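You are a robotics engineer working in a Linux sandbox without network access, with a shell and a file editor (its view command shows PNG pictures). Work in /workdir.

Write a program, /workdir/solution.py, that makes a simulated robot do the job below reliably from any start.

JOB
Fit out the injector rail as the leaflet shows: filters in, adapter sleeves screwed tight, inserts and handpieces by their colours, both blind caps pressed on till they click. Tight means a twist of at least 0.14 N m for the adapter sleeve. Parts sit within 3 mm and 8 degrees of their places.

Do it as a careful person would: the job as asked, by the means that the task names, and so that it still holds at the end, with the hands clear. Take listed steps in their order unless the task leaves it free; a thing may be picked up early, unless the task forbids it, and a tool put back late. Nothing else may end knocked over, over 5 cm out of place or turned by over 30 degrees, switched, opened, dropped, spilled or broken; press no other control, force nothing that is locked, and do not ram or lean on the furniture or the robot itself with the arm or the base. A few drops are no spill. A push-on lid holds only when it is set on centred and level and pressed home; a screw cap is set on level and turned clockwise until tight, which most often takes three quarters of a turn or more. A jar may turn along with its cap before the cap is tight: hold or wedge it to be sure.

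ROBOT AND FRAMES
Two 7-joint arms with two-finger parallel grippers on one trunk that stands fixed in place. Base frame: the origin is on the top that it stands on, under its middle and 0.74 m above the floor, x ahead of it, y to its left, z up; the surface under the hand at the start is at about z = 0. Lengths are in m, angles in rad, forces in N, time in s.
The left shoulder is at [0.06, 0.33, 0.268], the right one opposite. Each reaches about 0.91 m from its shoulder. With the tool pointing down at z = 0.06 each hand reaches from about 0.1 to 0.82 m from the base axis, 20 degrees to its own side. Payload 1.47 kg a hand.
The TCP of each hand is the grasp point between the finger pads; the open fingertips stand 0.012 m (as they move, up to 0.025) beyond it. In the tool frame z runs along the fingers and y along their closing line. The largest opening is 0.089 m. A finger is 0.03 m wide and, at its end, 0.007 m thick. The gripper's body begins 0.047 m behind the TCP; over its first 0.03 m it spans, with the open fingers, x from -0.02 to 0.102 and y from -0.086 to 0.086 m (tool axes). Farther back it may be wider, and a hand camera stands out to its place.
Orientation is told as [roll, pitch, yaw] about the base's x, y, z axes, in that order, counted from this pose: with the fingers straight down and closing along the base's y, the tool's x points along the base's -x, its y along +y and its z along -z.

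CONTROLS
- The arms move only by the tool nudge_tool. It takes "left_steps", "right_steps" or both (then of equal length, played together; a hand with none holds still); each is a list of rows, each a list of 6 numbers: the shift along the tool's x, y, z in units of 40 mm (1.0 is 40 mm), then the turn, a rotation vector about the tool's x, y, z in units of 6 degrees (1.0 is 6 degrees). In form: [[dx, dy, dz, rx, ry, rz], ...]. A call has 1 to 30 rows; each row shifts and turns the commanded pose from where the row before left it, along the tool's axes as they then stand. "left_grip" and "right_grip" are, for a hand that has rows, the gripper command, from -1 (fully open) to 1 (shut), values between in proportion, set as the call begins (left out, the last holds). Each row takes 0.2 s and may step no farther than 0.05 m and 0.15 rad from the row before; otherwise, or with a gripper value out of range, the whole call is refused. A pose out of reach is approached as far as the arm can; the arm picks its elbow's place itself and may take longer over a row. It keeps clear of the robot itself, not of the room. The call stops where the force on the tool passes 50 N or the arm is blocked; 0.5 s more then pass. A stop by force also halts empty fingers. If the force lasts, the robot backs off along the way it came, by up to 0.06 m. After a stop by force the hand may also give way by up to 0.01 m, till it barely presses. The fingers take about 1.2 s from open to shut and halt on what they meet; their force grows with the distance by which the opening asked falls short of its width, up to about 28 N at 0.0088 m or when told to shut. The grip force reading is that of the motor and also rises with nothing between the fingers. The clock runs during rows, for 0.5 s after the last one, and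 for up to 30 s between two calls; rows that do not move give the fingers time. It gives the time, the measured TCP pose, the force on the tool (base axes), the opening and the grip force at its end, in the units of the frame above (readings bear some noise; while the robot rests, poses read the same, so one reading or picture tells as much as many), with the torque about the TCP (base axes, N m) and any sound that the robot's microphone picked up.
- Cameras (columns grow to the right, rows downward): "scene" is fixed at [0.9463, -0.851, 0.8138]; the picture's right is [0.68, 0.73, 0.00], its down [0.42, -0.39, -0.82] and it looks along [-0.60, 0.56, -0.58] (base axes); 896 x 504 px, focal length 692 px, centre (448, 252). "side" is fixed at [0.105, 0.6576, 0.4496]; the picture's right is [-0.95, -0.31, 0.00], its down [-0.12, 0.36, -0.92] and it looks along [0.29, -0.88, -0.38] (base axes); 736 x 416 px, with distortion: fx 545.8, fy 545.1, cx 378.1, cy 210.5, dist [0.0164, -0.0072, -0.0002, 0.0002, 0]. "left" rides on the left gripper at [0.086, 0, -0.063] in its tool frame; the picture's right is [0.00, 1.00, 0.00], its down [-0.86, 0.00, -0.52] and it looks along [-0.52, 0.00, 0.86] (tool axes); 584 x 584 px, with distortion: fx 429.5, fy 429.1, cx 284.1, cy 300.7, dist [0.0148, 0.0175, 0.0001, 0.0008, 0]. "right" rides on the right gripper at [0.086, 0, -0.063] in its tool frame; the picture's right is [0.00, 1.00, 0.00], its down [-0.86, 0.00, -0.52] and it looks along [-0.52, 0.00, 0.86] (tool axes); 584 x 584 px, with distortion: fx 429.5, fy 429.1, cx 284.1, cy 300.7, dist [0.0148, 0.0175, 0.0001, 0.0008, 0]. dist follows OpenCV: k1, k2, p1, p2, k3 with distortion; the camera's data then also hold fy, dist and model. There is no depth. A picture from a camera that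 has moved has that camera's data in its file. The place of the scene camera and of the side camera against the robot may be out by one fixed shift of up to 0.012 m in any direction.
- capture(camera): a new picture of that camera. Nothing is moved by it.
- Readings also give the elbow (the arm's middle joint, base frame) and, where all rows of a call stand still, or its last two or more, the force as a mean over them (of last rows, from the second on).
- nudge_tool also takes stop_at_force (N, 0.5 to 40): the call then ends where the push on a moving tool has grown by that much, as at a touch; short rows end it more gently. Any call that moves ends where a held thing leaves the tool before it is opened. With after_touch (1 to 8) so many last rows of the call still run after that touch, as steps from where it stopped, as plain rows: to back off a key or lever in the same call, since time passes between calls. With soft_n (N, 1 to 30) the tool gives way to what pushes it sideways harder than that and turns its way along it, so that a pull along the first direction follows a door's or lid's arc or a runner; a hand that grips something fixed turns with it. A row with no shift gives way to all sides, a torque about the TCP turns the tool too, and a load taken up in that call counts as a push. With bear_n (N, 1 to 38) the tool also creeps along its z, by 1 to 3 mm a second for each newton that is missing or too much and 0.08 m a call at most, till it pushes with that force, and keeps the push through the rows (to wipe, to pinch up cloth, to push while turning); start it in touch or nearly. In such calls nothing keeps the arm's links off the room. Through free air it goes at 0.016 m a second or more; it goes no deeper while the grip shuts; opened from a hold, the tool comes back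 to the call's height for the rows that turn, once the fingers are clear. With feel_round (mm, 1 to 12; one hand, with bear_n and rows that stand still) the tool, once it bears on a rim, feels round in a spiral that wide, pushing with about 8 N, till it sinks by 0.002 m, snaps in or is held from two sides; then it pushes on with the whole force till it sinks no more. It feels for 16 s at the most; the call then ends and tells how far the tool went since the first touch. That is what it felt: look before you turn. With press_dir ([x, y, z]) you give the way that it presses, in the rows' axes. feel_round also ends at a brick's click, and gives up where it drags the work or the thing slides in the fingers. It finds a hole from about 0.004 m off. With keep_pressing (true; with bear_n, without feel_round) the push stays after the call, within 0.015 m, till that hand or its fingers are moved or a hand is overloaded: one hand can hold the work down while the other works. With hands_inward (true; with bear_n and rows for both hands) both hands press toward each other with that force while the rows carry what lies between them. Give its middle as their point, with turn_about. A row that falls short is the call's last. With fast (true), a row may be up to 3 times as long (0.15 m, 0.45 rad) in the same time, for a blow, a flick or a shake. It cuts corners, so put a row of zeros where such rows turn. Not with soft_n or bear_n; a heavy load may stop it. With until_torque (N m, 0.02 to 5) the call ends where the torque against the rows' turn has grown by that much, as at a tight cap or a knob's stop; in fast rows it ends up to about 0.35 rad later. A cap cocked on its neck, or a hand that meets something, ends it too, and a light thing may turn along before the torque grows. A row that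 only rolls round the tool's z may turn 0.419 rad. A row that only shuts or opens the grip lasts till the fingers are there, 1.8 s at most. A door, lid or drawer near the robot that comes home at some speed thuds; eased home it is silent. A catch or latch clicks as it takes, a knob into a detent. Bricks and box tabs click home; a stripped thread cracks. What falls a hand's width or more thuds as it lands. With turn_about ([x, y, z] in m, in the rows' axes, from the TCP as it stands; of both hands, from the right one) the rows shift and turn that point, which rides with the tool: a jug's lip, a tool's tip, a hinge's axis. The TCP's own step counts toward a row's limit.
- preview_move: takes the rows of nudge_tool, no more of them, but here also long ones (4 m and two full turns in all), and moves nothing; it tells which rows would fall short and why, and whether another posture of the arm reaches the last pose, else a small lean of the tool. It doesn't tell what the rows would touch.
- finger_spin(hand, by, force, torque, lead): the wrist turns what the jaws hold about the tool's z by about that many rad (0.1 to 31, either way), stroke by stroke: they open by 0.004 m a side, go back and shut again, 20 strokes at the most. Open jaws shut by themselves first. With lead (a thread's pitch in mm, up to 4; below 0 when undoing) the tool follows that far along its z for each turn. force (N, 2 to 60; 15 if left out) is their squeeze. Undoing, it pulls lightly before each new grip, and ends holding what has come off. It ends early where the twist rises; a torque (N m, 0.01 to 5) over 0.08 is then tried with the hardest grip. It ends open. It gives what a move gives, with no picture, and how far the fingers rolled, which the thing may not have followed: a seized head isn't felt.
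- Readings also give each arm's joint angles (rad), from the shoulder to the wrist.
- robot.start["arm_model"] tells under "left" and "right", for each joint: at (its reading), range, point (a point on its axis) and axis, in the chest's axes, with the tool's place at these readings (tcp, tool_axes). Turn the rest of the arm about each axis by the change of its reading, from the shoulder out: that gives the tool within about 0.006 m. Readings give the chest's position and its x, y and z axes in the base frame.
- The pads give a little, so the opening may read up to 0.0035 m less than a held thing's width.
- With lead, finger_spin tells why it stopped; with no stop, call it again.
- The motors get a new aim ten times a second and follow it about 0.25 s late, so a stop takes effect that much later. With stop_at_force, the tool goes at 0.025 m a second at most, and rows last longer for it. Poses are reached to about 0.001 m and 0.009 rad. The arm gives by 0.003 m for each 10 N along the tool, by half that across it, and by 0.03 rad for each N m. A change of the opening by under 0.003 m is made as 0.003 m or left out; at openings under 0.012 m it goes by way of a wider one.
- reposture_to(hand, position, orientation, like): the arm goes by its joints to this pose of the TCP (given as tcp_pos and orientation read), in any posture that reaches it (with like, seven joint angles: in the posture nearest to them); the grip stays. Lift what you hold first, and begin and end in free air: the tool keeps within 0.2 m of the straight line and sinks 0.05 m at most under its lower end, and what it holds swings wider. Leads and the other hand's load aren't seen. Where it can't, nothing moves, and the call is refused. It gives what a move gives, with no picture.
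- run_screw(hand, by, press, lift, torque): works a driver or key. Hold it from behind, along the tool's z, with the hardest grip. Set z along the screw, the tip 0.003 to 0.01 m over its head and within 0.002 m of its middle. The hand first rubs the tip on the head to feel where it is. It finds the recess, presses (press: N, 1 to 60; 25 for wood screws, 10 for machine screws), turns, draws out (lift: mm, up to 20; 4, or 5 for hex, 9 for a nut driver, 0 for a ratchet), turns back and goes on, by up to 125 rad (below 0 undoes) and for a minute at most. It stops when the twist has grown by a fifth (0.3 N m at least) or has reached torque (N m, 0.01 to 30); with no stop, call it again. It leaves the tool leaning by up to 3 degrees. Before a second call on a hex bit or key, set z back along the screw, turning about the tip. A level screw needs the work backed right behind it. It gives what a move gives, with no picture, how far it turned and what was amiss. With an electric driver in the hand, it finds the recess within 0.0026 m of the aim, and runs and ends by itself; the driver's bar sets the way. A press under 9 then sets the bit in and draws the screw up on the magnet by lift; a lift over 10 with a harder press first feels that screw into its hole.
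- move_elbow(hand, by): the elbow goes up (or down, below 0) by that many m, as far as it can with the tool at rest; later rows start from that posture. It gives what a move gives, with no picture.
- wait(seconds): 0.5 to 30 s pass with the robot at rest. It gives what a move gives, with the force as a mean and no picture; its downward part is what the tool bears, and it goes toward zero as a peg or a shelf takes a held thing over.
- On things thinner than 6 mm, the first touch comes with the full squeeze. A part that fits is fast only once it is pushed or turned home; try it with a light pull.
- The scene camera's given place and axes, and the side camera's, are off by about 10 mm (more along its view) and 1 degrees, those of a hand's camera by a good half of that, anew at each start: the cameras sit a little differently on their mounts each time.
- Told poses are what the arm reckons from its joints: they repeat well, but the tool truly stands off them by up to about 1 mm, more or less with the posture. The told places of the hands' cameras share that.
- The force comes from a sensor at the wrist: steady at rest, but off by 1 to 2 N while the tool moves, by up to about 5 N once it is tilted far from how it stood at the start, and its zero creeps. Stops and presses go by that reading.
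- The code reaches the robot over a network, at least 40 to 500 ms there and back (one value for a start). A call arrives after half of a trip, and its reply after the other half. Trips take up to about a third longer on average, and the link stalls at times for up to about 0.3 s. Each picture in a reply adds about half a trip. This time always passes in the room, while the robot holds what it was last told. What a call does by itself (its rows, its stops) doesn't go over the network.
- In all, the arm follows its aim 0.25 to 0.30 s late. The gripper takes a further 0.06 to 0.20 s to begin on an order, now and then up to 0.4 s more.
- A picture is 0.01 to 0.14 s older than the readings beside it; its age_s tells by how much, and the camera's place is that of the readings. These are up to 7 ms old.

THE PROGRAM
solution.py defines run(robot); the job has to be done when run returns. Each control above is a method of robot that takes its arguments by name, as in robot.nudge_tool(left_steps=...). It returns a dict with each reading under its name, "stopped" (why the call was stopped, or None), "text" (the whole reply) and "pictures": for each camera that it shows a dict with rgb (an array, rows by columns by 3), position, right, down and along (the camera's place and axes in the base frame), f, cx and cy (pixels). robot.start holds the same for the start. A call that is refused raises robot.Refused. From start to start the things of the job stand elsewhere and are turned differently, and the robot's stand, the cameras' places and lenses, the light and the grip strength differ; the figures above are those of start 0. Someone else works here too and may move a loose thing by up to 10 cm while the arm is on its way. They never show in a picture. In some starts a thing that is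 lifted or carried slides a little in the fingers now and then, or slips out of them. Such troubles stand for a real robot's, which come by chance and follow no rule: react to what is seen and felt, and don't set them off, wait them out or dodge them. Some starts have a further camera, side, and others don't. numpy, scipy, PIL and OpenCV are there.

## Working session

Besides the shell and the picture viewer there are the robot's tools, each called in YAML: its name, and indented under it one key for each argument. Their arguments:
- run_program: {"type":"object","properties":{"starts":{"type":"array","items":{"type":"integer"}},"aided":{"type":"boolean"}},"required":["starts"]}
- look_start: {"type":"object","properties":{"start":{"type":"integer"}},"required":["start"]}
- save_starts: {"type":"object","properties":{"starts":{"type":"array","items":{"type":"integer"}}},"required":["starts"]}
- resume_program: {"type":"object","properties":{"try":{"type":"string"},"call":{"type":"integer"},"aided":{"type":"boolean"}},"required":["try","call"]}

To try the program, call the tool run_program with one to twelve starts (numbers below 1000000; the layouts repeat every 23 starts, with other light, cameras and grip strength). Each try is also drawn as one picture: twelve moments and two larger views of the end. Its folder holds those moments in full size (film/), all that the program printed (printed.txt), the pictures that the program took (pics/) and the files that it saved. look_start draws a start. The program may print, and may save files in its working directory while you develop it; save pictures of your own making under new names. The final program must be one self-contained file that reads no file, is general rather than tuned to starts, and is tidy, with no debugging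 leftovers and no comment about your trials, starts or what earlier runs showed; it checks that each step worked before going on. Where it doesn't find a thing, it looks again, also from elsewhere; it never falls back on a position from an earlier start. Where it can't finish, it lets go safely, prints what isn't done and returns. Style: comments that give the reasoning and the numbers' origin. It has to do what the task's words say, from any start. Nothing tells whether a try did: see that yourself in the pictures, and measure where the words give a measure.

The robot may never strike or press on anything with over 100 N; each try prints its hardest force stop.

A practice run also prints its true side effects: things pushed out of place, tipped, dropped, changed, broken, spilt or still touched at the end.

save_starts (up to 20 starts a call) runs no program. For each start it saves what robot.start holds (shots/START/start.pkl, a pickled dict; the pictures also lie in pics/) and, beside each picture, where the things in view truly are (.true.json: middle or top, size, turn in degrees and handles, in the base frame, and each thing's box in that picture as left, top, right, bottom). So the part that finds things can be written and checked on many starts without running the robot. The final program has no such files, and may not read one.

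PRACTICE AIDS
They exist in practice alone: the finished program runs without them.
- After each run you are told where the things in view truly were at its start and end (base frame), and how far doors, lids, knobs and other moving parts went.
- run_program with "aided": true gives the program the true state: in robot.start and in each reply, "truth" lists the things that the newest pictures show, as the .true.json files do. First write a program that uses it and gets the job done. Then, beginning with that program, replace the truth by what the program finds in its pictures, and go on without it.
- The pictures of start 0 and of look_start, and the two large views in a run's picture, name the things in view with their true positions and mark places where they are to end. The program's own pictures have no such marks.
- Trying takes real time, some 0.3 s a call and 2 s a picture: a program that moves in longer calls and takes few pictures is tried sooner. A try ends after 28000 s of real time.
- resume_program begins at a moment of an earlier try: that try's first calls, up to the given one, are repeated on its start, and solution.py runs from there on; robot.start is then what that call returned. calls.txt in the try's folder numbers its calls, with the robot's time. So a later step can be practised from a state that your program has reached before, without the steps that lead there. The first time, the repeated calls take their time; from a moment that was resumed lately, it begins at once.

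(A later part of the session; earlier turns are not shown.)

```bash
cd /workdir && cat src/c_view.py src/d_find.py
```

```text
# ---------------------------------------------------------------------------------------------
# Pictures
# ---------------------------------------------------------------------------------------------

def slopes(rgb, scale=1.0):
    """Edge direction as a doubled angle (cos, sin), near length 1 on any clear edge and near 0 elsewhere.

    Steel is brighter or darker than its background by turns, so only the direction is of use.
    Slopes under 0.03 of the bench's brightness per pixel are mostly grain.
    """
    dx, dy = cv2.Sobel(rgb, -1, 1, 0) * (scale / 8), cv2.Sobel(rgb, -1, 0, 1) * (scale / 8)
    xx, yy, xy = (dx * dx).mean(2), (dy * dy).mean(2), (dx * dy).mean(2)
    return np.dstack([xx - yy, 2 * xy]) / (xx + yy + 0.03 ** 2)[..., None]


class View:
    """A hand camera's picture, freed of distortion and colour cast, with the hand's pose and opening."""

    def __init__(self, picture, hand, width, mount):
        self.hand, self.width = hand, width
        self.screens = []   # blocks of known things, which hide what lies behind them
        self.lens = np.array([[picture["f"], 0, picture["cx"]],
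                              [0, picture.get("fy", picture["f"]), picture["cy"]], [0, 0, 1]], float)
        self.size = np.array(picture["rgb"].shape[1::-1])
        maps = cv2.initUndistortRectifyMap(self.lens, np.array(picture.get("dist", np.zeros(5)), float), None,
                                           self.lens, tuple(self.size.tolist()), cv2.CV_32FC1)
        rgb = cv2.remap(picture["rgb"].astype(np.float32), *maps, cv2.INTER_CUBIC, borderMode=cv2.BORDER_REPLICATE)
        # Above the fingers the picture is mostly grey bench, which sets the white and the unit of brightness.
        rgb = np.maximum(rgb, 1)
        self.rgb = rgb / np.median(rgb[:self.size[1] * 2 // 3].reshape(-1, 3), axis=0)
        smooth = cv2.GaussianBlur(self.rgb, (0, 0), 0.8)
        self.grey = smooth.mean(2)
        self.slopes = {blur: cv2.GaussianBlur(slopes(smooth), (0, 0), blur) for blur in (0.5, 1.5, 3)}
        hue, saturation, value = cv2.split(cv2.cvtColor(smooth, cv2.COLOR_RGB2HSV))
        self.vivid = (saturation > 0.38) & (saturation * value > 0.12)
        self.colours = {name: self.vivid & (abs((hue - h + 180) % 360 - 180) < 22) for name, h in HUES.items()}
        self.set_mount(mount)

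    def set_mount(self, mount):
        """Takes the camera's pose in the tool frame, and marks the pixels that the fingers leave clear."""
        self.pose = self.hand @ mount
        self.pos = self.pose[:3, 3]
        self.from_base, self.from_tool = inv(self.pose), inv(mount)
        y, z = self.width / 2, tip_depth(self.width)
        plate = grid([-0.016, 0.016], [y, y + 0.007], [z - 0.0015, -0.04])
        block = grid([-0.012, 0.011], [y, y + 0.016], [z - 0.011, -0.045])
        link = np.vstack([grid([-0.012, 0.016], [y, y + 0.022], [z - 0.035]), grid([0.016], [y, y + 0.055], [-0.045])])
        clear = np.ones(self.size[::-1], np.uint8)
        for corners in (plate, block, link):
            for side in (-1, 1):
                pixels = self.pixels(apply(self.from_tool, corners * [1, side, 1]))
                cv2.fillConvexPoly(clear, cv2.convexHull(pixels.astype(np.int32)), 0)
        self.clear = cv2.erode(clear, np.ones((5, 5)), borderValue=0) > 0

    def pixels(self, in_camera):
        scaled = in_camera @ self.lens.T
        return scaled[..., :2] / np.maximum(scaled[..., 2:], 1e-3)

    def project(self, points):
        return self.pixels(apply(self.from_base, points))

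    def rays(self, pixels):
        rays = np.c_[pixels, np.ones(len(pixels))] @ inv(self.lens).T @ self.pose[:3, :3].T
        return rays / norm(rays, axis=1, keepdims=True)

    def on_level(self, pixel, z):
        ray = self.rays([pixel])[0]
        return self.pos + ray * (z - self.pos[2]) / min(ray[2], -0.05)

    def sample(self, image, pixels):
        index = np.clip(np.rint(pixels), 0, self.size - 1).astype(int)
        return image[index[..., 1], index[..., 0]]

    def frames(self, points):
        """For each point, whether it lies in the picture and clear of the fingers."""
        return self.sample(self.clear, self.project(points))

    def shows(self, points):
        """For each point, whether it is in clear sight."""
        return self.frames(points) & (clearance(np.linspace(points, self.pos, 50, axis=1), self.screens) > 0)

    def at(self, image, points):
        """The image's values at those of the points that are in clear sight."""
        return self.sample(image, self.project(points))[self.shows(points)]

    def trace(self, to_camera, points, tangents):
        """Pixels and pixel normals of an outline."""
        pixels = self.pixels(apply(to_camera, points))
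        along = self.pixels(apply(to_camera, points + 1e-4 * tangents)) - pixels
        along /= norm(along, axis=1, keepdims=True) + 1e-12
        return pixels, np.c_[-along[:, 1], along[:, 0]]

    def support(self, pixels, normals, blur):
        """How well the picture's edges run across these normals at these pixels, from -1 to 1."""
        doubled = np.c_[normals[:, 0] ** 2 - normals[:, 1] ** 2, 2 * normals[:, 0] * normals[:, 1]]
        return (self.sample(self.slopes[blur], pixels) * doubled).sum(-1)

    def edges(self, pixels, normals, reach):
        """The best edge within reach pixels across an outline: where it is, and whether it is clear."""
        steps = np.arange(-reach - 2, reach + 2.01, 0.5)
        across = pixels[:, None] + steps[:, None] * normals[:, None]
        along = (normals[:, ::-1] * [1, -1])[:, None]
        profile = np.mean([cv2.remap(self.rgb, (across + k * along).astype(np.float32), None, cv2.INTER_LINEAR,
                                     borderMode=cv2.BORDER_REPLICATE) for k in (-1.5, 0, 1.5)], axis=0)
        slope = np.sqrt((ndimage.gaussian_filter1d(2 * profile, 1.4, axis=1, order=1) ** 2).mean(2))
        before, here, after = slope[:, 3:-5], slope[:, 4:-4], slope[:, 5:-3]
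        peaks = here * (here >= before) * (here >= after)
        best = np.arange(len(pixels)), np.argmax(peaks * np.exp(-0.5 * (steps[4:-4] / reach) ** 2), axis=1)
        vertex = 0.5 * (before - after)[best] / ((before - 2 * here + after)[best] - 1e-9)
        offset = steps[4:-4][best[1]] + 0.5 * np.clip(vertex, -1, 1)
        inside = ((pixels > 4) & (pixels < self.size - 5)).all(1)
        return pixels + offset[:, None] * normals, inside & (peaks[best] > 0.025)

    def rings(self, z, inner, outer, least, centre=None, span=0.36):
        """Level rings at height z with edges between two radii, as (strength, middle), strongest first."""
        pixel = (self.pos[2] - z) / self.lens[0, 0]
        cell = max(0.0004, 0.75 * pixel)
        centre = self.on_level(self.size / 2, z) if centre is None else centre
        corner, count = centre[:2] - span, int(2 * span / cell) + 1
        to_picture = self.lens @ self.from_base[:3] @ [[cell, 0, corner[0]], [0, cell, corner[1]], [0, 0, z], [0, 0, 1]]
        plan = cv2.warpPerspective(self.rgb, to_picture, (count, count), borderMode=cv2.BORDER_REPLICATE,
                                   flags=cv2.INTER_LINEAR | cv2.WARP_INVERSE_MAP)
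        cos, sin = cv2.split(slopes(cv2.GaussianBlur(plan, (0, 0), 0.5 * pixel / cell), pixel / cell))
        half = int(outer / cell) + 2
        y, x = np.mgrid[-half:half + 1, -half:half + 1]
        r, doubled = np.hypot(x, y), 2 * np.arctan2(y, x)
        weight = np.clip(r - inner / cell + 0.5, 0, 1) * np.clip(outer / cell - r + 0.5, 0, 1)
        weight /= weight.sum()
        match = cv2.filter2D(cos, -1, weight * np.cos(doubled)) + cv2.filter2D(sin, -1, weight * np.sin(doubled))
        found = []
        for i, j in np.argwhere(((match >= cv2.dilate(match, np.ones((half, half)))) & (match > least))[3:-3, 3:-3]):
            patch = match[i:i + 7, j:j + 7]
            row, column = ndimage.center_of_mass(np.maximum(patch - 0.85 * patch[3, 3], 0))
            middle = np.r_[corner + cell * np.array([j + column, i + row]), z]
            if self.frames(middle + circle(outer)).mean() > 0.8:
                found.append((float(patch[3, 3]), middle))
        return sorted(found, key=lambda ring: -ring[0])

    def blobs(self, mask, z, smallest, largest):
        """Middles, taken at height z, of the mask's patches whose area lies between two sizes (m^2)."""
        _, _, stats, middles = cv2.connectedComponentsWithStats((mask & self.clear).astype(np.uint8))
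        for area, middle in zip(stats[1:, cv2.CC_STAT_AREA], middles[1:]):
            point = self.on_level(middle, z)
            if smallest < area * (apply(self.from_base, point)[2] / self.lens[0, 0]) ** 2 < largest:
                yield point


# ---------------------------------------------------------------------------------------------
# Finding things in pictures
# ---------------------------------------------------------------------------------------------

def face_of(view, part):
    """Points on the part that show its own colour: on its top, or on the near side of a handpiece's band."""
    kind = part.kind
    if kind is HANDPIECE:
        band = np.vstack([circle(kind.radius, z, 20) for z in (0.034, 0.037, 0.04)])
        return band[band[:, :2] @ apply(inv(part.pose), view.pos)[:2] > 0]
    return circle(kind.radius * (0.85 if kind is INSERT else 0.6), kind.height)


def fit_part(view, part, moved, spread, trials=None, above=-1.0):
    """The part with its outline laid onto the picture's edges; its score is the share of the outline that fits.

    moved(x) is its pose for a few free numbers x, which are 0 for the pose it has and likely to lie within
    spread of that. The best of the trials for x is the start. The outline counts from z = above up.
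    """
    x = np.zeros(len(spread))
    for reach in (3, 2, 1.5) if trials is None else (None, 3, 2, 1.5):
        points, tangents = part_outline(part.kind, apply(inv(moved(x)), view.pos))
        shown = view.shows(apply(moved(x), points)) & (points[:, 2] > above)
        points, tangents = points[shown], tangents[shown]
        if len(points) < max(10, 0.3 * len(shown)):
            return Part(part.kind, part.colour, part.pose)
        pixels, normals = view.trace(view.from_base @ moved(x), points, tangents)
        if reach is None:
            poses, face = [moved(trial) for trial in trials], face_of(view, part)
            merit = view.support(view.project([apply(pose, points) for pose in poses]), normals, 1.5).mean(1)
            if part.colour:
                merit += view.sample(view.colours[part.colour], view.project([apply(pose, face) for pose in poses])).mean(1)
            x = trials[merit.argmax()]
            continue
        found, clear = view.edges(pixels, normals, reach)

        def misfit(y):
            return ((view.project(apply(moved(y), points)) - found) * normals).sum(1)[clear]

        # Neighbouring points err alike, so the outline counts as eight measurements, each good to half a pixel.
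        weight = np.sqrt(8 / len(points))
        x = least_squares(lambda y: np.r_[weight * np.arctan(misfit(y) / 0.5), y / spread], x, x_scale=spread).x
    pixels, normals = view.trace(view.from_base @ moved(x), points, tangents)
    fits = (abs(misfit(x)) < 1) & (view.support(pixels, normals, 0.5)[clear] > 0.2)
    return Part(part.kind, part.colour, moved(x), float(fits.sum() / len(points)))


def bore_shows(view, point):
    """Whether a sleeve's bore shows dark in its floor, 0.028 up; it does to 35 degrees off the axis."""
    bore, floor = (view.sample(view.grey, view.project(point + circle(radius, 0.028))) for radius in (0.0015, 0.006))
    return bore.min() < 0.6 * np.percentile(floor, 25)


def looks_like(view, part):
    """Whether the part's outline fits well enough and its colours in the picture are those of its kind."""
    kind, face = part.kind, apply(part.pose, face_of(view, part))
    grey = view.at(view.grey, face)
    # Seen from above, a sleeve's steel side may hardly stand out from the bench.
    if part.score < (0.3 if kind is SLEEVE and bore_shows(view, part.pos) else 0.45) or len(grey) < 0.3 * len(face):
        return False
    if part.colour:
        return view.at(view.colours[part.colour], face).mean() > (0.5 if kind is HANDPIECE else 0.8)
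    if view.at(view.vivid, face).mean() > 0.3:
        return False
    if kind is CAP:
        return np.percentile(grey, 90) < 0.5
    if kind is FILTER:
        return np.percentile(grey, 10) > 0.75
    rim = view.at(view.grey, apply(part.pose, circle(0.0148, kind.height)))
    return len(rim) > 10 and np.percentile(rim, 75) > 0.65


def locate(view, part, within):
    """The part as this picture shows it, if it is within that distance of where it is thought to be; or None."""
    kind, mark = part.kind, part.mark
    step = max(0.001, 1.5 * norm(mark - view.pos) / view.lens[0, 0])
    span = np.linspace(-within, within, 1 + 2 * int(np.ceil(within / step)))
    fitted = part.pos[2] > 0.02
    if fitted:
        hidden = 0 if kind in (SLEEVE, CAP) else kind.mouth - kind.seat
    else:
        hidden = kind.sunk if part.pos[2] > 0.002 and not part.lying else -1
    seen = fit_part(view, part, lambda x: frame(mark + [x[0], x[1], 0], UP * x[2]) @ frame(-mark) @ part.pose,
                    [0.01, 0.01, 0.2 if part.lying else 1e-6],
                    grid(span, span, [-0.12, 0, 0.12] if part.lying else [0]), hidden)
    # On the grey bench a cap shows nearly all of its outline, other black things up to 0.7 of it.
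    return seen if looks_like(view, seen) and (fitted or kind is not CAP or seen.score > 0.75) else None


def see_held(view, part):
    """The held part as it sits now: it may have slid between the pads or swung about them."""
    pads = view.hand @ frame(apply(inv(view.hand) @ part.pose, UP * part.kind.reach))

    def moved(x):
        return pads @ frame([x[0], 0, 0], [0, x[2], 0]) @ inv(pads) @ part.pose @ frame(-UP * x[1])

    unmoved = fit_part(view, part, moved, [0.0005, 0.001, 0.02])
    trials = grid(np.arange(-0.004, 0.0041, 0.001), np.arange(-0.006, 0.4 * part.kind.height, 0.001), [-0.12, 0, 0.12])
    slid = fit_part(view, part, moved, [0.001, 0.02, 0.05], trials)
    # What it was when the fingers closed on it is known better than a picture tells, unless that no longer fits.
    return slid if slid.score > max(unmoved.score + 0.25, 0.6) else part


def standing(view, kind, colour, middle, within):
    """The part that stands at this mark, in its holder or on the bench; or None.

    A holder is dark grey round it and the bench light grey: teeth and printed pictures have neither.
    """
    radius, top = {FILTER: (0.012, 0.012), HANDPIECE: (0.018, 0.03)}.get(kind, (0.024, 0.0))
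    places = [(kind.rest, top, view.grey < 0.72), (0, 0, view.grey > 0.72)] if kind.sunk else [(0, 0, True)]
    for rest, level, fitting in places:
        point = view.on_level(view.project(middle), middle[2] + rest - kind.rest) * [1, 1, 0]
        round_it = view.at(fitting & ~view.vivid, point + circle(radius, level))
        if len(round_it) > 20 and round_it.mean() > 0.55:
            return locate(view, Part(kind, colour, frame(point + UP * rest)), within)
    return None


def lying_handpiece(view, colour, middle):
    """The handpiece that lies on its side with its band at this mark, or None."""
    middle = view.on_level(view.project(middle), HANDPIECE.radius)
    poses = [lying_pose(middle, heading) for heading in np.radians(np.arange(0, 360, 5))]
    support = [view.support(*view.trace(view.from_base @ pose, *part_outline(HANDPIECE, apply(inv(pose), view.pos))),
                            1.5).mean() for pose in poses]
    # Its sides fit either way round; its plug's end tells which is right.
    best = int(np.argmax(support))
    return best_of(locate(view, Part(HANDPIECE, colour, poses[k]), 0.003) for k in (best, best - len(poses) // 2))


def best_of(parts):
    return max(filter(None, parts), key=lambda part: part.score, default=None)


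def find_parts(view):
    """All parts that wait in this picture. The least ring strengths lie between those of parts and of look-alikes."""
    parts = [standing(view, SLEEVE, "", middle, 0.002) for _, middle in view.rings(0.0418, 0.0128, 0.0162, 0.4)
             if bore_shows(view, middle * [1, 1, 0])]
    parts += [standing(view, CAP, "", middle, 0.006) for _, middle in view.rings(0.012, 0.0125, 0.015, 0.2)]
    parts += [standing(view, FILTER, "", middle, 0.002) for _, middle in view.rings(0.027, 0.0045, 0.0065, 0.7)]
    for colour, mask in view.colours.items():
        parts += [standing(view, INSERT, colour, middle, 0.006) for middle in view.blobs(mask, 0.018, 2e-4, 15e-4)]
        for middle in view.blobs(mask, 0.043, 2e-5, 3.5e-4):
            # Only the band's near side shows, so an upright axis lies about 7 mm behind the patch.
            away = (middle - view.pos) * [1, 1, 0]
            parts.append(best_of([standing(view, HANDPIECE, colour, middle + 0.007 * away / norm(away), 0.006),
                                  lying_handpiece(view, colour, middle)]))
    return [part for part in parts if part]
```

```bash
cd /workdir && cat src/e_calibrate.py src/f_arm.py src/g_bench.py
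```

```text
def find_rail(view):
    """The rail's pose, with x away from the robot, from a row of six evenly spaced port rims; or None."""
    rims = np.array([middle for _, middle in view.rings(PORTS[0, 2], 0.006, 0.0098, 0.3)[:30]])
    best, best_support = None, 0.3
    for a, b in combinations(rims, 2):
        # Before it is calibrated, a camera's scale may be off by 7 %. Glare may hide one of the rims.
        scale = norm(b - a) / 0.3
        if abs(scale - 1) > 0.1 or (norm(np.linspace(a, b, 6)[:, None] - rims, axis=2).min(1) < 0.004).sum() < 5:
            continue
        across = np.cross(b - a, UP)
        across *= np.sign(across @ (a + b))
        rail = frame((a + b) / 2 * [1, 1, 0], UP * np.arctan2(across[1], across[0]))
        # A loose part may stand in line with the ports, so the rail's edges must show at both ends.
        ends = [strokes([[(x, end * 0.13, 0.032), (x, end * 0.18, 0.032)] for x in (-0.02, 0.02)], 0.004) for end in (-1, 1)]
        support = min(view.support(*view.trace(view.from_base @ rail, points * [scale, scale, 1], tangents), 1.5).mean()
                      for points, tangents in ends)
        if support > best_support:
            best, best_support = rail, support
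    return best


def finger_misfit(views, mount, reach):
    """Finds the fingers' edges near where this mount puts them; gives their misfit (pixels) for any mount."""
    matches = []
    for view in views:
        points, tangents = finger_outline(view.width)
        pixels, normals = view.trace(inv(mount), points, tangents)
        found, clear = view.edges(pixels, normals, reach)
        matches.append((points[clear], found[clear], normals[clear]))
    points, found, normals = map(np.vstack, zip(*matches))
    return lambda other: ((views[0].pixels(apply(inv(other), points)) - found) * normals).sum(1)


def mount_from_fingers(views):
    """The camera's pose in the tool frame, from pictures of its own fingers at several openings."""
    # The told place is off by up to 10 mm across the view and 20 mm along it, and its axes by about 0.01 rad.
    across = np.arange(-0.016, 0.0161, 0.0012)
    shifts, support = grid(across, across, np.arange(-0.03, 0.031, 0.003)), 0
    for view in views:
        points, tangents = (rows[::3] for rows in finger_outline(view.width))
        _, normals = view.trace(inv(CAMERA), points, tangents)
        support += view.support(view.pixels(apply(inv(CAMERA), points) - shifts[:, None]), normals, 3).mean(1)
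    x = np.r_[shifts[support.argmax()], 0, 0, 0]
    for reach in (6, 4, 2, 2):
        misfit = finger_misfit(views, CAMERA @ frame(x[:3], x[3:]), reach)
        x = least_squares(lambda y: np.r_[misfit(CAMERA @ frame(y[:3], y[3:])) / 0.3, y[3:] / 0.01], x,
                          loss="cauchy", x_scale=1e-3).x
    return CAMERA @ frame(x[:3], x[3:])


def port_near(view, point, within):
    """The middle of the bare port's rim that this picture shows within that distance of the point, or None."""
    if view.frames(point + circle(0.012)).all():
        for _, middle in view.rings(point[2], 0.006, 0.0098, 0.35, point, within + 0.015):
            if apart(middle, point) < within:
                return middle
    return None


def mount_and_rail(views, mount, rail):
    """Refines both from pictures of the rail at four turns of the wrist.

    The fingers alone leave the camera's pitch uncertain by 0.01 rad; the ports must stay put while the
    wrist turns, which settles it. The weights are the scatter of each kind of measurement.
    """
    for within in (0.025, 0.006):
        sightings = []
        for view in views:
            view.set_mount(mount)
            for k, point in enumerate(apply(rail, PORTS)):
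                middle = port_near(view, point, within)
                if middle is not None:
                    sightings.append((view, k, view.project(middle)))
        if len({view for view, _, _ in sightings}) < 3 or len({k for _, k, _ in sightings}) < 3:
            raise Setback("too few of the rail's ports showed to calibrate a camera")
        fingers = finger_misfit(views, mount, 2)

        def misfit(x):
            moved, ports = mount @ frame(x[:3], x[3:6]), apply(rail @ frame(x[6:9], UP * x[9]), PORTS)
            seen = [view.pixels(apply(inv(view.hand @ moved), ports[k])) - pixel for view, k, pixel in sightings]
            return np.r_[fingers(moved), np.ravel(seen) / 0.5, x[8] / 0.0006]

        x = least_squares(misfit, np.zeros(10), loss="soft_l1", x_scale=1e-3).x
        mount, rail = mount @ frame(x[:3], x[3:6]), rail @ frame([x[6], x[7], 0], UP * x[9])
    return mount, rail


def read_labels(views, rail):
    """The colours of the labels under the four middle ports, on the rail's -x side; None unless all show."""
    colours = []
    for port in PORTS[1:5]:
        label = apply(rail, grid([-0.0204], port[1] + np.linspace(-0.01, 0.01, 7), [0.017, 0.02, 0.023]))
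        facing = [view for view in views if apply(inv(rail), view.pos)[0] < -0.05]
        votes = {colour: sum(view.at(view.colours[colour], label).sum() for view in facing) for colour in HUES}
        colour = max(votes, key=votes.get)
        if votes[colour] < max(10, 0.7 * sum(votes.values())):
            return None
        colours.append(colour)
    return colours if len(set(colours)) == 4 else None


def textured_points(views):
    """Points in space that two of the pictures show alike; most are print on a leaflet."""
    sift, features, points = cv2.SIFT_create(contrastThreshold=0.03), [], [np.zeros((0, 3))]
    for view in views:
        keys, looks = sift.detectAndCompute(np.uint8(np.clip(150 * view.grey, 0, 255)), np.uint8(view.clear))
        if len(keys) > 2:
            features.append((view, view.rays([key.pt for key in keys]), looks))
    for (a, rays_a, looks_a), (b, rays_b, looks_b) in combinations(features, 2):
        pairs = [(best.queryIdx, best.trainIdx) for best, second in cv2.BFMatcher().knnMatch(looks_a, looks_b, k=2)
                 if best.distance < 0.8 * second.distance]
        if pairs and norm(b.pos - a.pos) > 0.06:
            u, v = rays_a[[i for i, _ in pairs]], rays_b[[j for _, j in pairs]]
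            normal = np.cross(u, v)
            square = (normal ** 2).sum(1) + 1e-12
            depth = (np.cross(b.pos - a.pos, v) * normal).sum(1) / square
            meet = (abs(normal @ (b.pos - a.pos)) < 0.003 * np.sqrt(square)) & (depth > 0.1) & (depth < 0.8)
            points.append(a.pos + u[meet] * depth[meet, None])
    return np.vstack(points)


def find_leaflet(views):
    """The leaning leaflet: its pose (on its lower edge, y along it, z up the sheet) and half width; or None."""
    points = textured_points(views)
    points = points[(points[:, 2] > 0.01) & (points[:, 2] < 0.35)]
    if len(points) < 30:
        return None
    a, b, c = points[np.random.default_rng(0).integers(len(points), size=(3, 2000))]
    normals = np.cross(b - a, c - a)
    normals /= norm(normals, axis=1, keepdims=True) + 1e-12
    on_plane = abs(normals @ points.T - (normals * a).sum(1, keepdims=True)) < 0.004
    on_plane[(abs(normals[:, 2]) < 0.3) | (abs(normals[:, 2]) > 0.7)] = False   # it leans by 17 to 45 degrees
    sheet = points[on_plane[on_plane.sum(1).argmax()]]
    if len(sheet) < 30:
        return None
    middle = sheet.mean(0)
    normal = np.linalg.svd(sheet - middle, full_matrices=False)[2][2]
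    normal *= -np.sign(normal[2])
    pose = frame(middle, UP * np.arctan2(normal[1], normal[0])) @ frame(turn=[0, -np.arcsin(normal[2]), 0])
    ends = np.percentile(apply(inv(pose), sheet)[:, 1], [1, 99])
    # Up to 0.045 of blank margin lies beyond the print.
    return pose @ frame([0, ends.mean(), -middle[2] / pose[2, 2]]), np.ptp(ends) / 2 + 0.045


# ---------------------------------------------------------------------------------------------
# The arms
# ---------------------------------------------------------------------------------------------

DOWN = np.diag([-1.0, 1.0, -1.0, 1.0])   # the tool's pose at orientation [0, 0, 0]
TRAVEL = 0.33       # reposture_to may sink by 0.05: from here the fingertips still clear all that stands on the bench
WIDEST = 0.0889


def tool_pose(point, yaw, pitch=0.0):
    """The tool pointing down; it looks towards yaw, and a pitch below 0 leans it towards its camera."""
    return frame(point, UP * yaw) @ frame(turn=[0, pitch, 0]) @ DOWN


def yaw_of(pose):
    return np.arctan2(-pose[0, 1], pose[1, 1])


def backed(pose, distance):
    return pose @ frame([0, 0, -distance])


def backed_to(pose, z):
    """The pose drawn back along the fingers until the TCP is at least that high."""
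    return backed(pose, max(0.0, z - pose[2, 3]) / -pose[2, 2])


def grip_pose(kind, point, yaw, pitch=0.0):
    """The tool's pose with the part that stands on this point between its fingertips."""
    # A leaning finger dips a corner, so it takes the short parts a little higher.
    tips = point + UP * (kind.reach + 0.008 * abs(np.tan(pitch)) * (kind.height < 0.03))
    return backed(tool_pose(tips, yaw, pitch), tip_depth(2 * kind.radius))


class Arm:
    """One arm with its hand and camera. aim is the commanded pose, from which nudge_tool counts its rows."""

    def __init__(self, robot, side):
        self.robot, self.side = robot, side
        model, chest = robot.start["arm_model"][side], np.array(robot.start["chest position"])
        self.zero, self.limits = np.array(model["at"]), np.array(model["range"])
        # Rows stop turning the wrist at about 2.65 rad, and a straighter elbow than 0.8 rad moves poorly.
        self.limits[6], self.limits[3, 0] = (-2.65, 2.65), 0.8
        self.pivots = np.array(model["point"]) + chest
        self.axes = np.array(model["axis"]) / norm(model["axis"], axis=1, keepdims=True)
        self.tcp, self.tool = np.array(model["tcp"]) + chest, Rotation.from_matrix(np.transpose(model["tool_axes"]))
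        self.base = self.pivots[0] * [1, 1, 0]
        self.sign = np.sign(self.base[1])
        self.mount, self.offsets = CAMERA, []
        self.read(robot.start)
        self.aim = self.pose

    def read(self, reply):
        self.pose = frame(reply[self.side + "_tcp_pos"],
                          Rotation.from_euler("xyz", reply[self.side + "_orientation"]).as_rotvec()) @ DOWN
        self.width, self.force = reply[self.side + "_width"], np.array(reply[self.side + "_contact_force"])
        self.stopped, self.heard = reply.get("stopped") or "", str(reply.get("heard") or "")
        self.text = reply["text"]

    def look(self):
        """A picture. The hand's pose is taken from the picture's own data, as the arm may have settled since."""
        picture = self.robot.capture(camera=self.side)["pictures"][self.side]
        turn = Rotation.from_matrix(np.c_[picture["right"], picture["down"], picture["along"]] @ CAMERA[:3, :3].T)
        self.offsets.append(turn.inv().apply(picture["position"] - self.pose[:3, 3]))
        self.pose = frame(picture["position"] - turn.apply(np.median(self.offsets, axis=0)), turn.as_rotvec())
        return View(picture, self.pose, self.width, self.mount)

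    def bearing(self, pose):
        """Where the tool is round the arm's column, and how the wrist is turned against that (0 to 2 pi)."""
        azimuth = np.arctan2(*(pose[:3, 3] - self.base)[1::-1])
        return azimuth, (yaw_of(pose) - azimuth) % (2 * np.pi)

    def posture(self, pose):
        """Rough joint angles for this pose, with the elbow up and the wrist away from its stops."""
        azimuth, wrist = self.bearing(pose)
        return [-self.sign * azimuth, -0.2, 0.0, 2.4, 0.0, 0.9, self.sign * (wrist - np.pi)]

    def leeway(self, poses):
        """For each pose, the least angle that a joint has left to its stops; -1 where it is out of reach."""
        poses = np.array(poses)
        wanted, q = Rotation.from_matrix(poses[:, :3, :3]), np.array([self.posture(pose) for pose in poses])
        for _ in range(20):
            turn, shift, pivots, axes = Rotation.identity(len(q)), 0, [], []
            for pivot, axis, angle in zip(self.pivots, self.axes, (q - self.zero).T):
                pivots.append(turn.apply(pivot) + shift)
                axes.append(turn.apply(axis))
                turn = turn * Rotation.from_rotvec(np.outer(angle, axis))
                shift = pivots[-1] - turn.apply(pivot)
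            tcp = turn.apply(self.tcp) + shift
            # The seventh equation keeps the elbow in the upright plane; 0.3 m weighs a turn against a shift.
            error = np.c_[poses[:, :3, 3] - tcp, 0.3 * (wanted * (turn * self.tool).inv()).as_rotvec(), -0.1 * q[:, 2]]
            rates = np.stack([np.c_[np.cross(axis, tcp - pivot), 0.3 * axis, np.full(len(q), 0.1 * (k == 2))]
                              for k, (pivot, axis) in enumerate(zip(pivots, axes))], axis=1)
            step = np.linalg.solve(rates @ rates.transpose(0, 2, 1) + 1e-4 * np.eye(7), rates @ error[..., None])[..., 0]
            q = np.clip(q + step / np.maximum(1, abs(step).max(1, keepdims=True) / 0.5), *self.limits.T)
        left = np.minimum(q - self.limits[:, 0], self.limits[:, 1] - q)
        return np.where(abs(error).max(1) < 0.001, left.min(1), -1.0)

    def nudge(self, rows, **options):
        self.read(self.robot.nudge_tool(**{self.side + "_steps": rows}, **options))

    def rows(self, poses, step):
        rows, last = [], self.aim
        for pose in poses:
            shift, turn = apply(inv(last), pose[:3, 3]), turn_between(last, pose)
            count = max(1, int(np.ceil(max(norm(shift) / step, norm(turn) / 0.14))))
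            rows += [np.r_[shift @ frame(turn=turn * k / count)[:3, :3] / 0.04, turn / np.radians(6)] / count
                     for k in range(count)]
            last = pose
        return np.array(rows).tolist()

    def move(self, *poses, step=0.04, **options):
        """Goes straight from pose to pose; False if it was stopped on the way."""
        rows = self.rows(poses, step)
        for first in range(0, len(rows), 30):
            self.nudge(rows[first:first + 30], **options)
            if self.stopped:
                self.aim = self.pose
                return False
        self.aim = poses[-1]
        return True

    def go(self, *poses, **options):
        """A move through free air, which has to arrive."""
        if not self.move(*poses, **options) or norm((self.pose - self.aim)[:3, 3]) > 0.006:
            self.aim = self.pose
            raise Setback(f"the {self.side} arm did not get through: {self.stopped or 'it fell short'}")

    def feel(self, *poses, force=4.0):
        """A slow move that ends at the first touch; True if there was one."""
        return not self.move(*poses, step=0.004, stop_at_force=force)

    def press(self, force, **options):
        """Pushes straight down with that force, which leaves the aim 0.4 mm too deep for each newton."""
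        self.nudge([[0.0] * 6] * 6, bear_n=force, press_dir=(-self.aim[2, :3]).tolist(), **options)
        self.aim = raised(self.pose, -0.0004 * force)

    def open_to(self, width):
        self.nudge([[0.0] * 6], **{self.side + "_grip": float(np.clip(1 - 2 * width / WIDEST, -1, 1))})

    def reposture(self, pose):
        try:
            self.read(self.robot.reposture_to(
                hand=self.side, position=pose[:3, 3].tolist(), like=np.array(self.posture(pose)).tolist(),
                orientation=Rotation.from_matrix((pose @ DOWN)[:3, :3]).as_euler("xyz").tolist()))
        except self.robot.Refused as refusal:
            raise Setback(f"the {self.side} arm can't get there: {refusal}") from refusal
        self.aim = pose
        if self.stopped or norm((self.pose - pose)[:3, 3]) > 0.006:
            self.aim = self.pose
            raise Setback(f"the {self.side} arm did not get there: {self.stopped}")

    def rise(self):
        if self.pose[2, 3] < TRAVEL - 0.01:
            self.move(backed_to(self.aim, TRAVEL))

    def park(self):
        """Out of the other arm's way, high above its own end of the bench."""
        self.rise()
        self.reposture(tool_pose(self.base + [0.24, self.sign * 0.17, 0.36], np.pi))

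    def arc(self, start, end):
        """Poses from one to the other on a curve round the column, with the wrist turning the way that is open."""
        (azimuth, wrist), (to_azimuth, to_wrist) = self.bearing(start), self.bearing(end)
        radius, to_radius = apart(start[:3, 3], self.base), apart(end[:3, 3], self.base)
        swing, spin = to_azimuth - azimuth, to_azimuth + to_wrist - azimuth - wrist
        count = 1 + int(max(abs(spin) / 0.135, norm([swing * max(radius, to_radius), to_radius - radius]) / 0.038))
        poses = []
        for share in np.arange(1, count) / count:
            angle, out = azimuth + share * swing, radius + share * (to_radius - radius)
            pose = frame(turn=UP * share * spin) @ start
            pose[:3, 3] = self.base + [out * np.cos(angle), out * np.sin(angle), start[2, 3]]
            poses.append(pose)
        return poses + [end]


# ---------------------------------------------------------------------------------------------
# What stands where, and how near the hand comes to it
# ---------------------------------------------------------------------------------------------

def skin(x, y, z, step):
    """Points on the faces of the box that spans these ranges."""
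    points = grid(*[np.linspace(low, high, 2 + int((high - low) / step)) for low, high in (x, y, z)])
    return points[((points == points.min(0)) | (points == points.max(0))).any(1)]


@lru_cache
def hand_points(width):
    """The hand's surface in the tool frame, as measured in the other hand's pictures."""
    y, z = width / 2, tip_depth(width)
    half = np.vstack([skin((-0.016, 0.016), (y, y + 0.007), (z - 0.04, z), 0.009),              # finger
                      skin((-0.01, 0.01), (y + 0.007, y + 0.014), (z - 0.04, z - 0.01), 0.011),
                      skin((-0.014, 0.014), (y + 0.007, y + 0.02), (z - 0.055, z - 0.04), 0.015),  # its hinge
                      grid([-0.007, 0.007], [y + 0.026], [z - 0.056]),                           # the outer link
                      grid([-0.007, 0.007], [y + 0.032], [z - 0.063]),
                      grid([-0.007, 0.007], [y + 0.037], [z - 0.071]),
                      grid([-0.007, 0.007], [y + 0.042], [z - 0.08, z - 0.095])])
    return np.vstack([half, half * [1, -1, 1],
                      skin((-0.024, 0.024), (-0.04, 0.04), (-0.07, -0.047), 0.025),      # the body
                      skin((-0.037, 0.037), (-0.053, 0.053), (-0.16, -0.08), 0.03),
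                      skin((-0.053, -0.03), (-0.018, 0.018), (-0.118, -0.077), 0.03),
                      skin((0.08, 0.114), (-0.015, 0.015), (-0.1, -0.06), 0.02),        # the camera and its bracket
                      grid([0.06], [-0.015, 0.015], [-0.105]),
                      *[circle(0.047, z, 12) for z in (-0.19, -0.23, -0.27)]])            # the wrist


def held_points(kind, held):
    return apply(held, np.vstack([circle(kind.radius, z, 8) for z in (0, kind.reach)]))


class Bench:
    """All that is known of the things on the bench."""

    def __init__(self, arms):
        self.rail, self.loose, self.fitted, self.holders, self.boards = None, [], [], [], []
        # The robot's own mast between the arms, and their columns with the shoulders on top.
        self.robot = [block(np.eye(4), 0, 0, 0, 0.08, 0.047), block(np.eye(4), 0, 0, 0, 1, 0.022),
                      block(frame([-0.022, 0, 0]), 0.063, 0, 0.095, 0.125, 0.031)]
        for arm in arms:
            self.robot += [block(frame(arm.base), 0, 0, 0, 0.17, 0.065), block(frame(arm.base), 0, 0, 0.17, 0.33, 0.085)]

    def rail_blocks(self):
        blocks = [block(self.rail, 0.02, 0.18, 0, 0.032), block(self.rail @ frame([0, -0.19, 0]), 0.008, 0.013, 0, 0.025)]
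        blocks += [block(self.rail @ frame([0, y, 0]), 0.046, 0.0125, 0, 0.012) for y in (-0.12, 0.12)]
        return blocks + [block(self.rail @ frame(port), 0, 0, -0.02, 0, 0.01) for port in PORTS]

    @staticmethod
    def part_blocks(part):
        kind = part.kind
        if kind is not HANDPIECE:
            return [block(part.pose, 0, 0, 0, kind.height, kind.radius)]
        # It tapers above the grip, and its head stands 0.0155 off the axis, towards its own -x.
        return [block(part.pose, 0, 0, 0, 0.07, kind.radius),
                block(part.pose @ frame([-0.0078, 0, 0]), 0.0078, 0, 0.07, kind.height, 0.006)]

    def blocks(self, near=None, but=()):
        blocks = self.robot + self.boards + self.holders + self.rail_blocks()
        for part in self.loose + self.fitted:
            if part not in but and (near is None or apart(part.pos, near) < 0.2):
                blocks += self.part_blocks(part)
        return blocks

    def note(self, view):
        """Adds the parts that this picture shows. What it misses is kept until a close look fails too."""
        view.screens = self.robot + self.boards + self.rail_blocks() + sum(map(self.part_blocks, self.fitted), [])
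        for part in sorted(find_parts(view), key=lambda part: part.score):
            rivals = [old for old in self.loose if apart(old.mark, part.mark) < old.kind.radius + part.kind.radius - 0.004]
            if all(str(old) == str(part) or old.score < part.score for old in rivals):
                self.loose = [old for old in self.loose if old not in rivals] + [part]
                if not part.lying:
                    part.pose[:3, :3] = self.rail[:3, :3]

    def waiting(self, kind, colour=""):
        return [part for part in self.loose if part.kind is kind and part.colour == colour]

    def add_holders(self):
        """The tray and the stand lie under the rows of filters and handpieces."""
        for kind, half_width, overhang, height in ((FILTER, 0.015, 0.022, 0.012), (HANDPIECE, 0.023, 0.026, 0.03)):
            row = [part.pos * [1, 1, 0] for part in self.loose if part.kind is kind]
            for a, b in combinations(row, 2):
                if apart(a, b) < 0.06:
                    pose = frame((a + b) / 2, UP * np.arctan2(*(b - a)[1::-1]))
                    self.holders.append(block(pose, apart(a, b) / 2 + overhang, half_width, 0, height))
```

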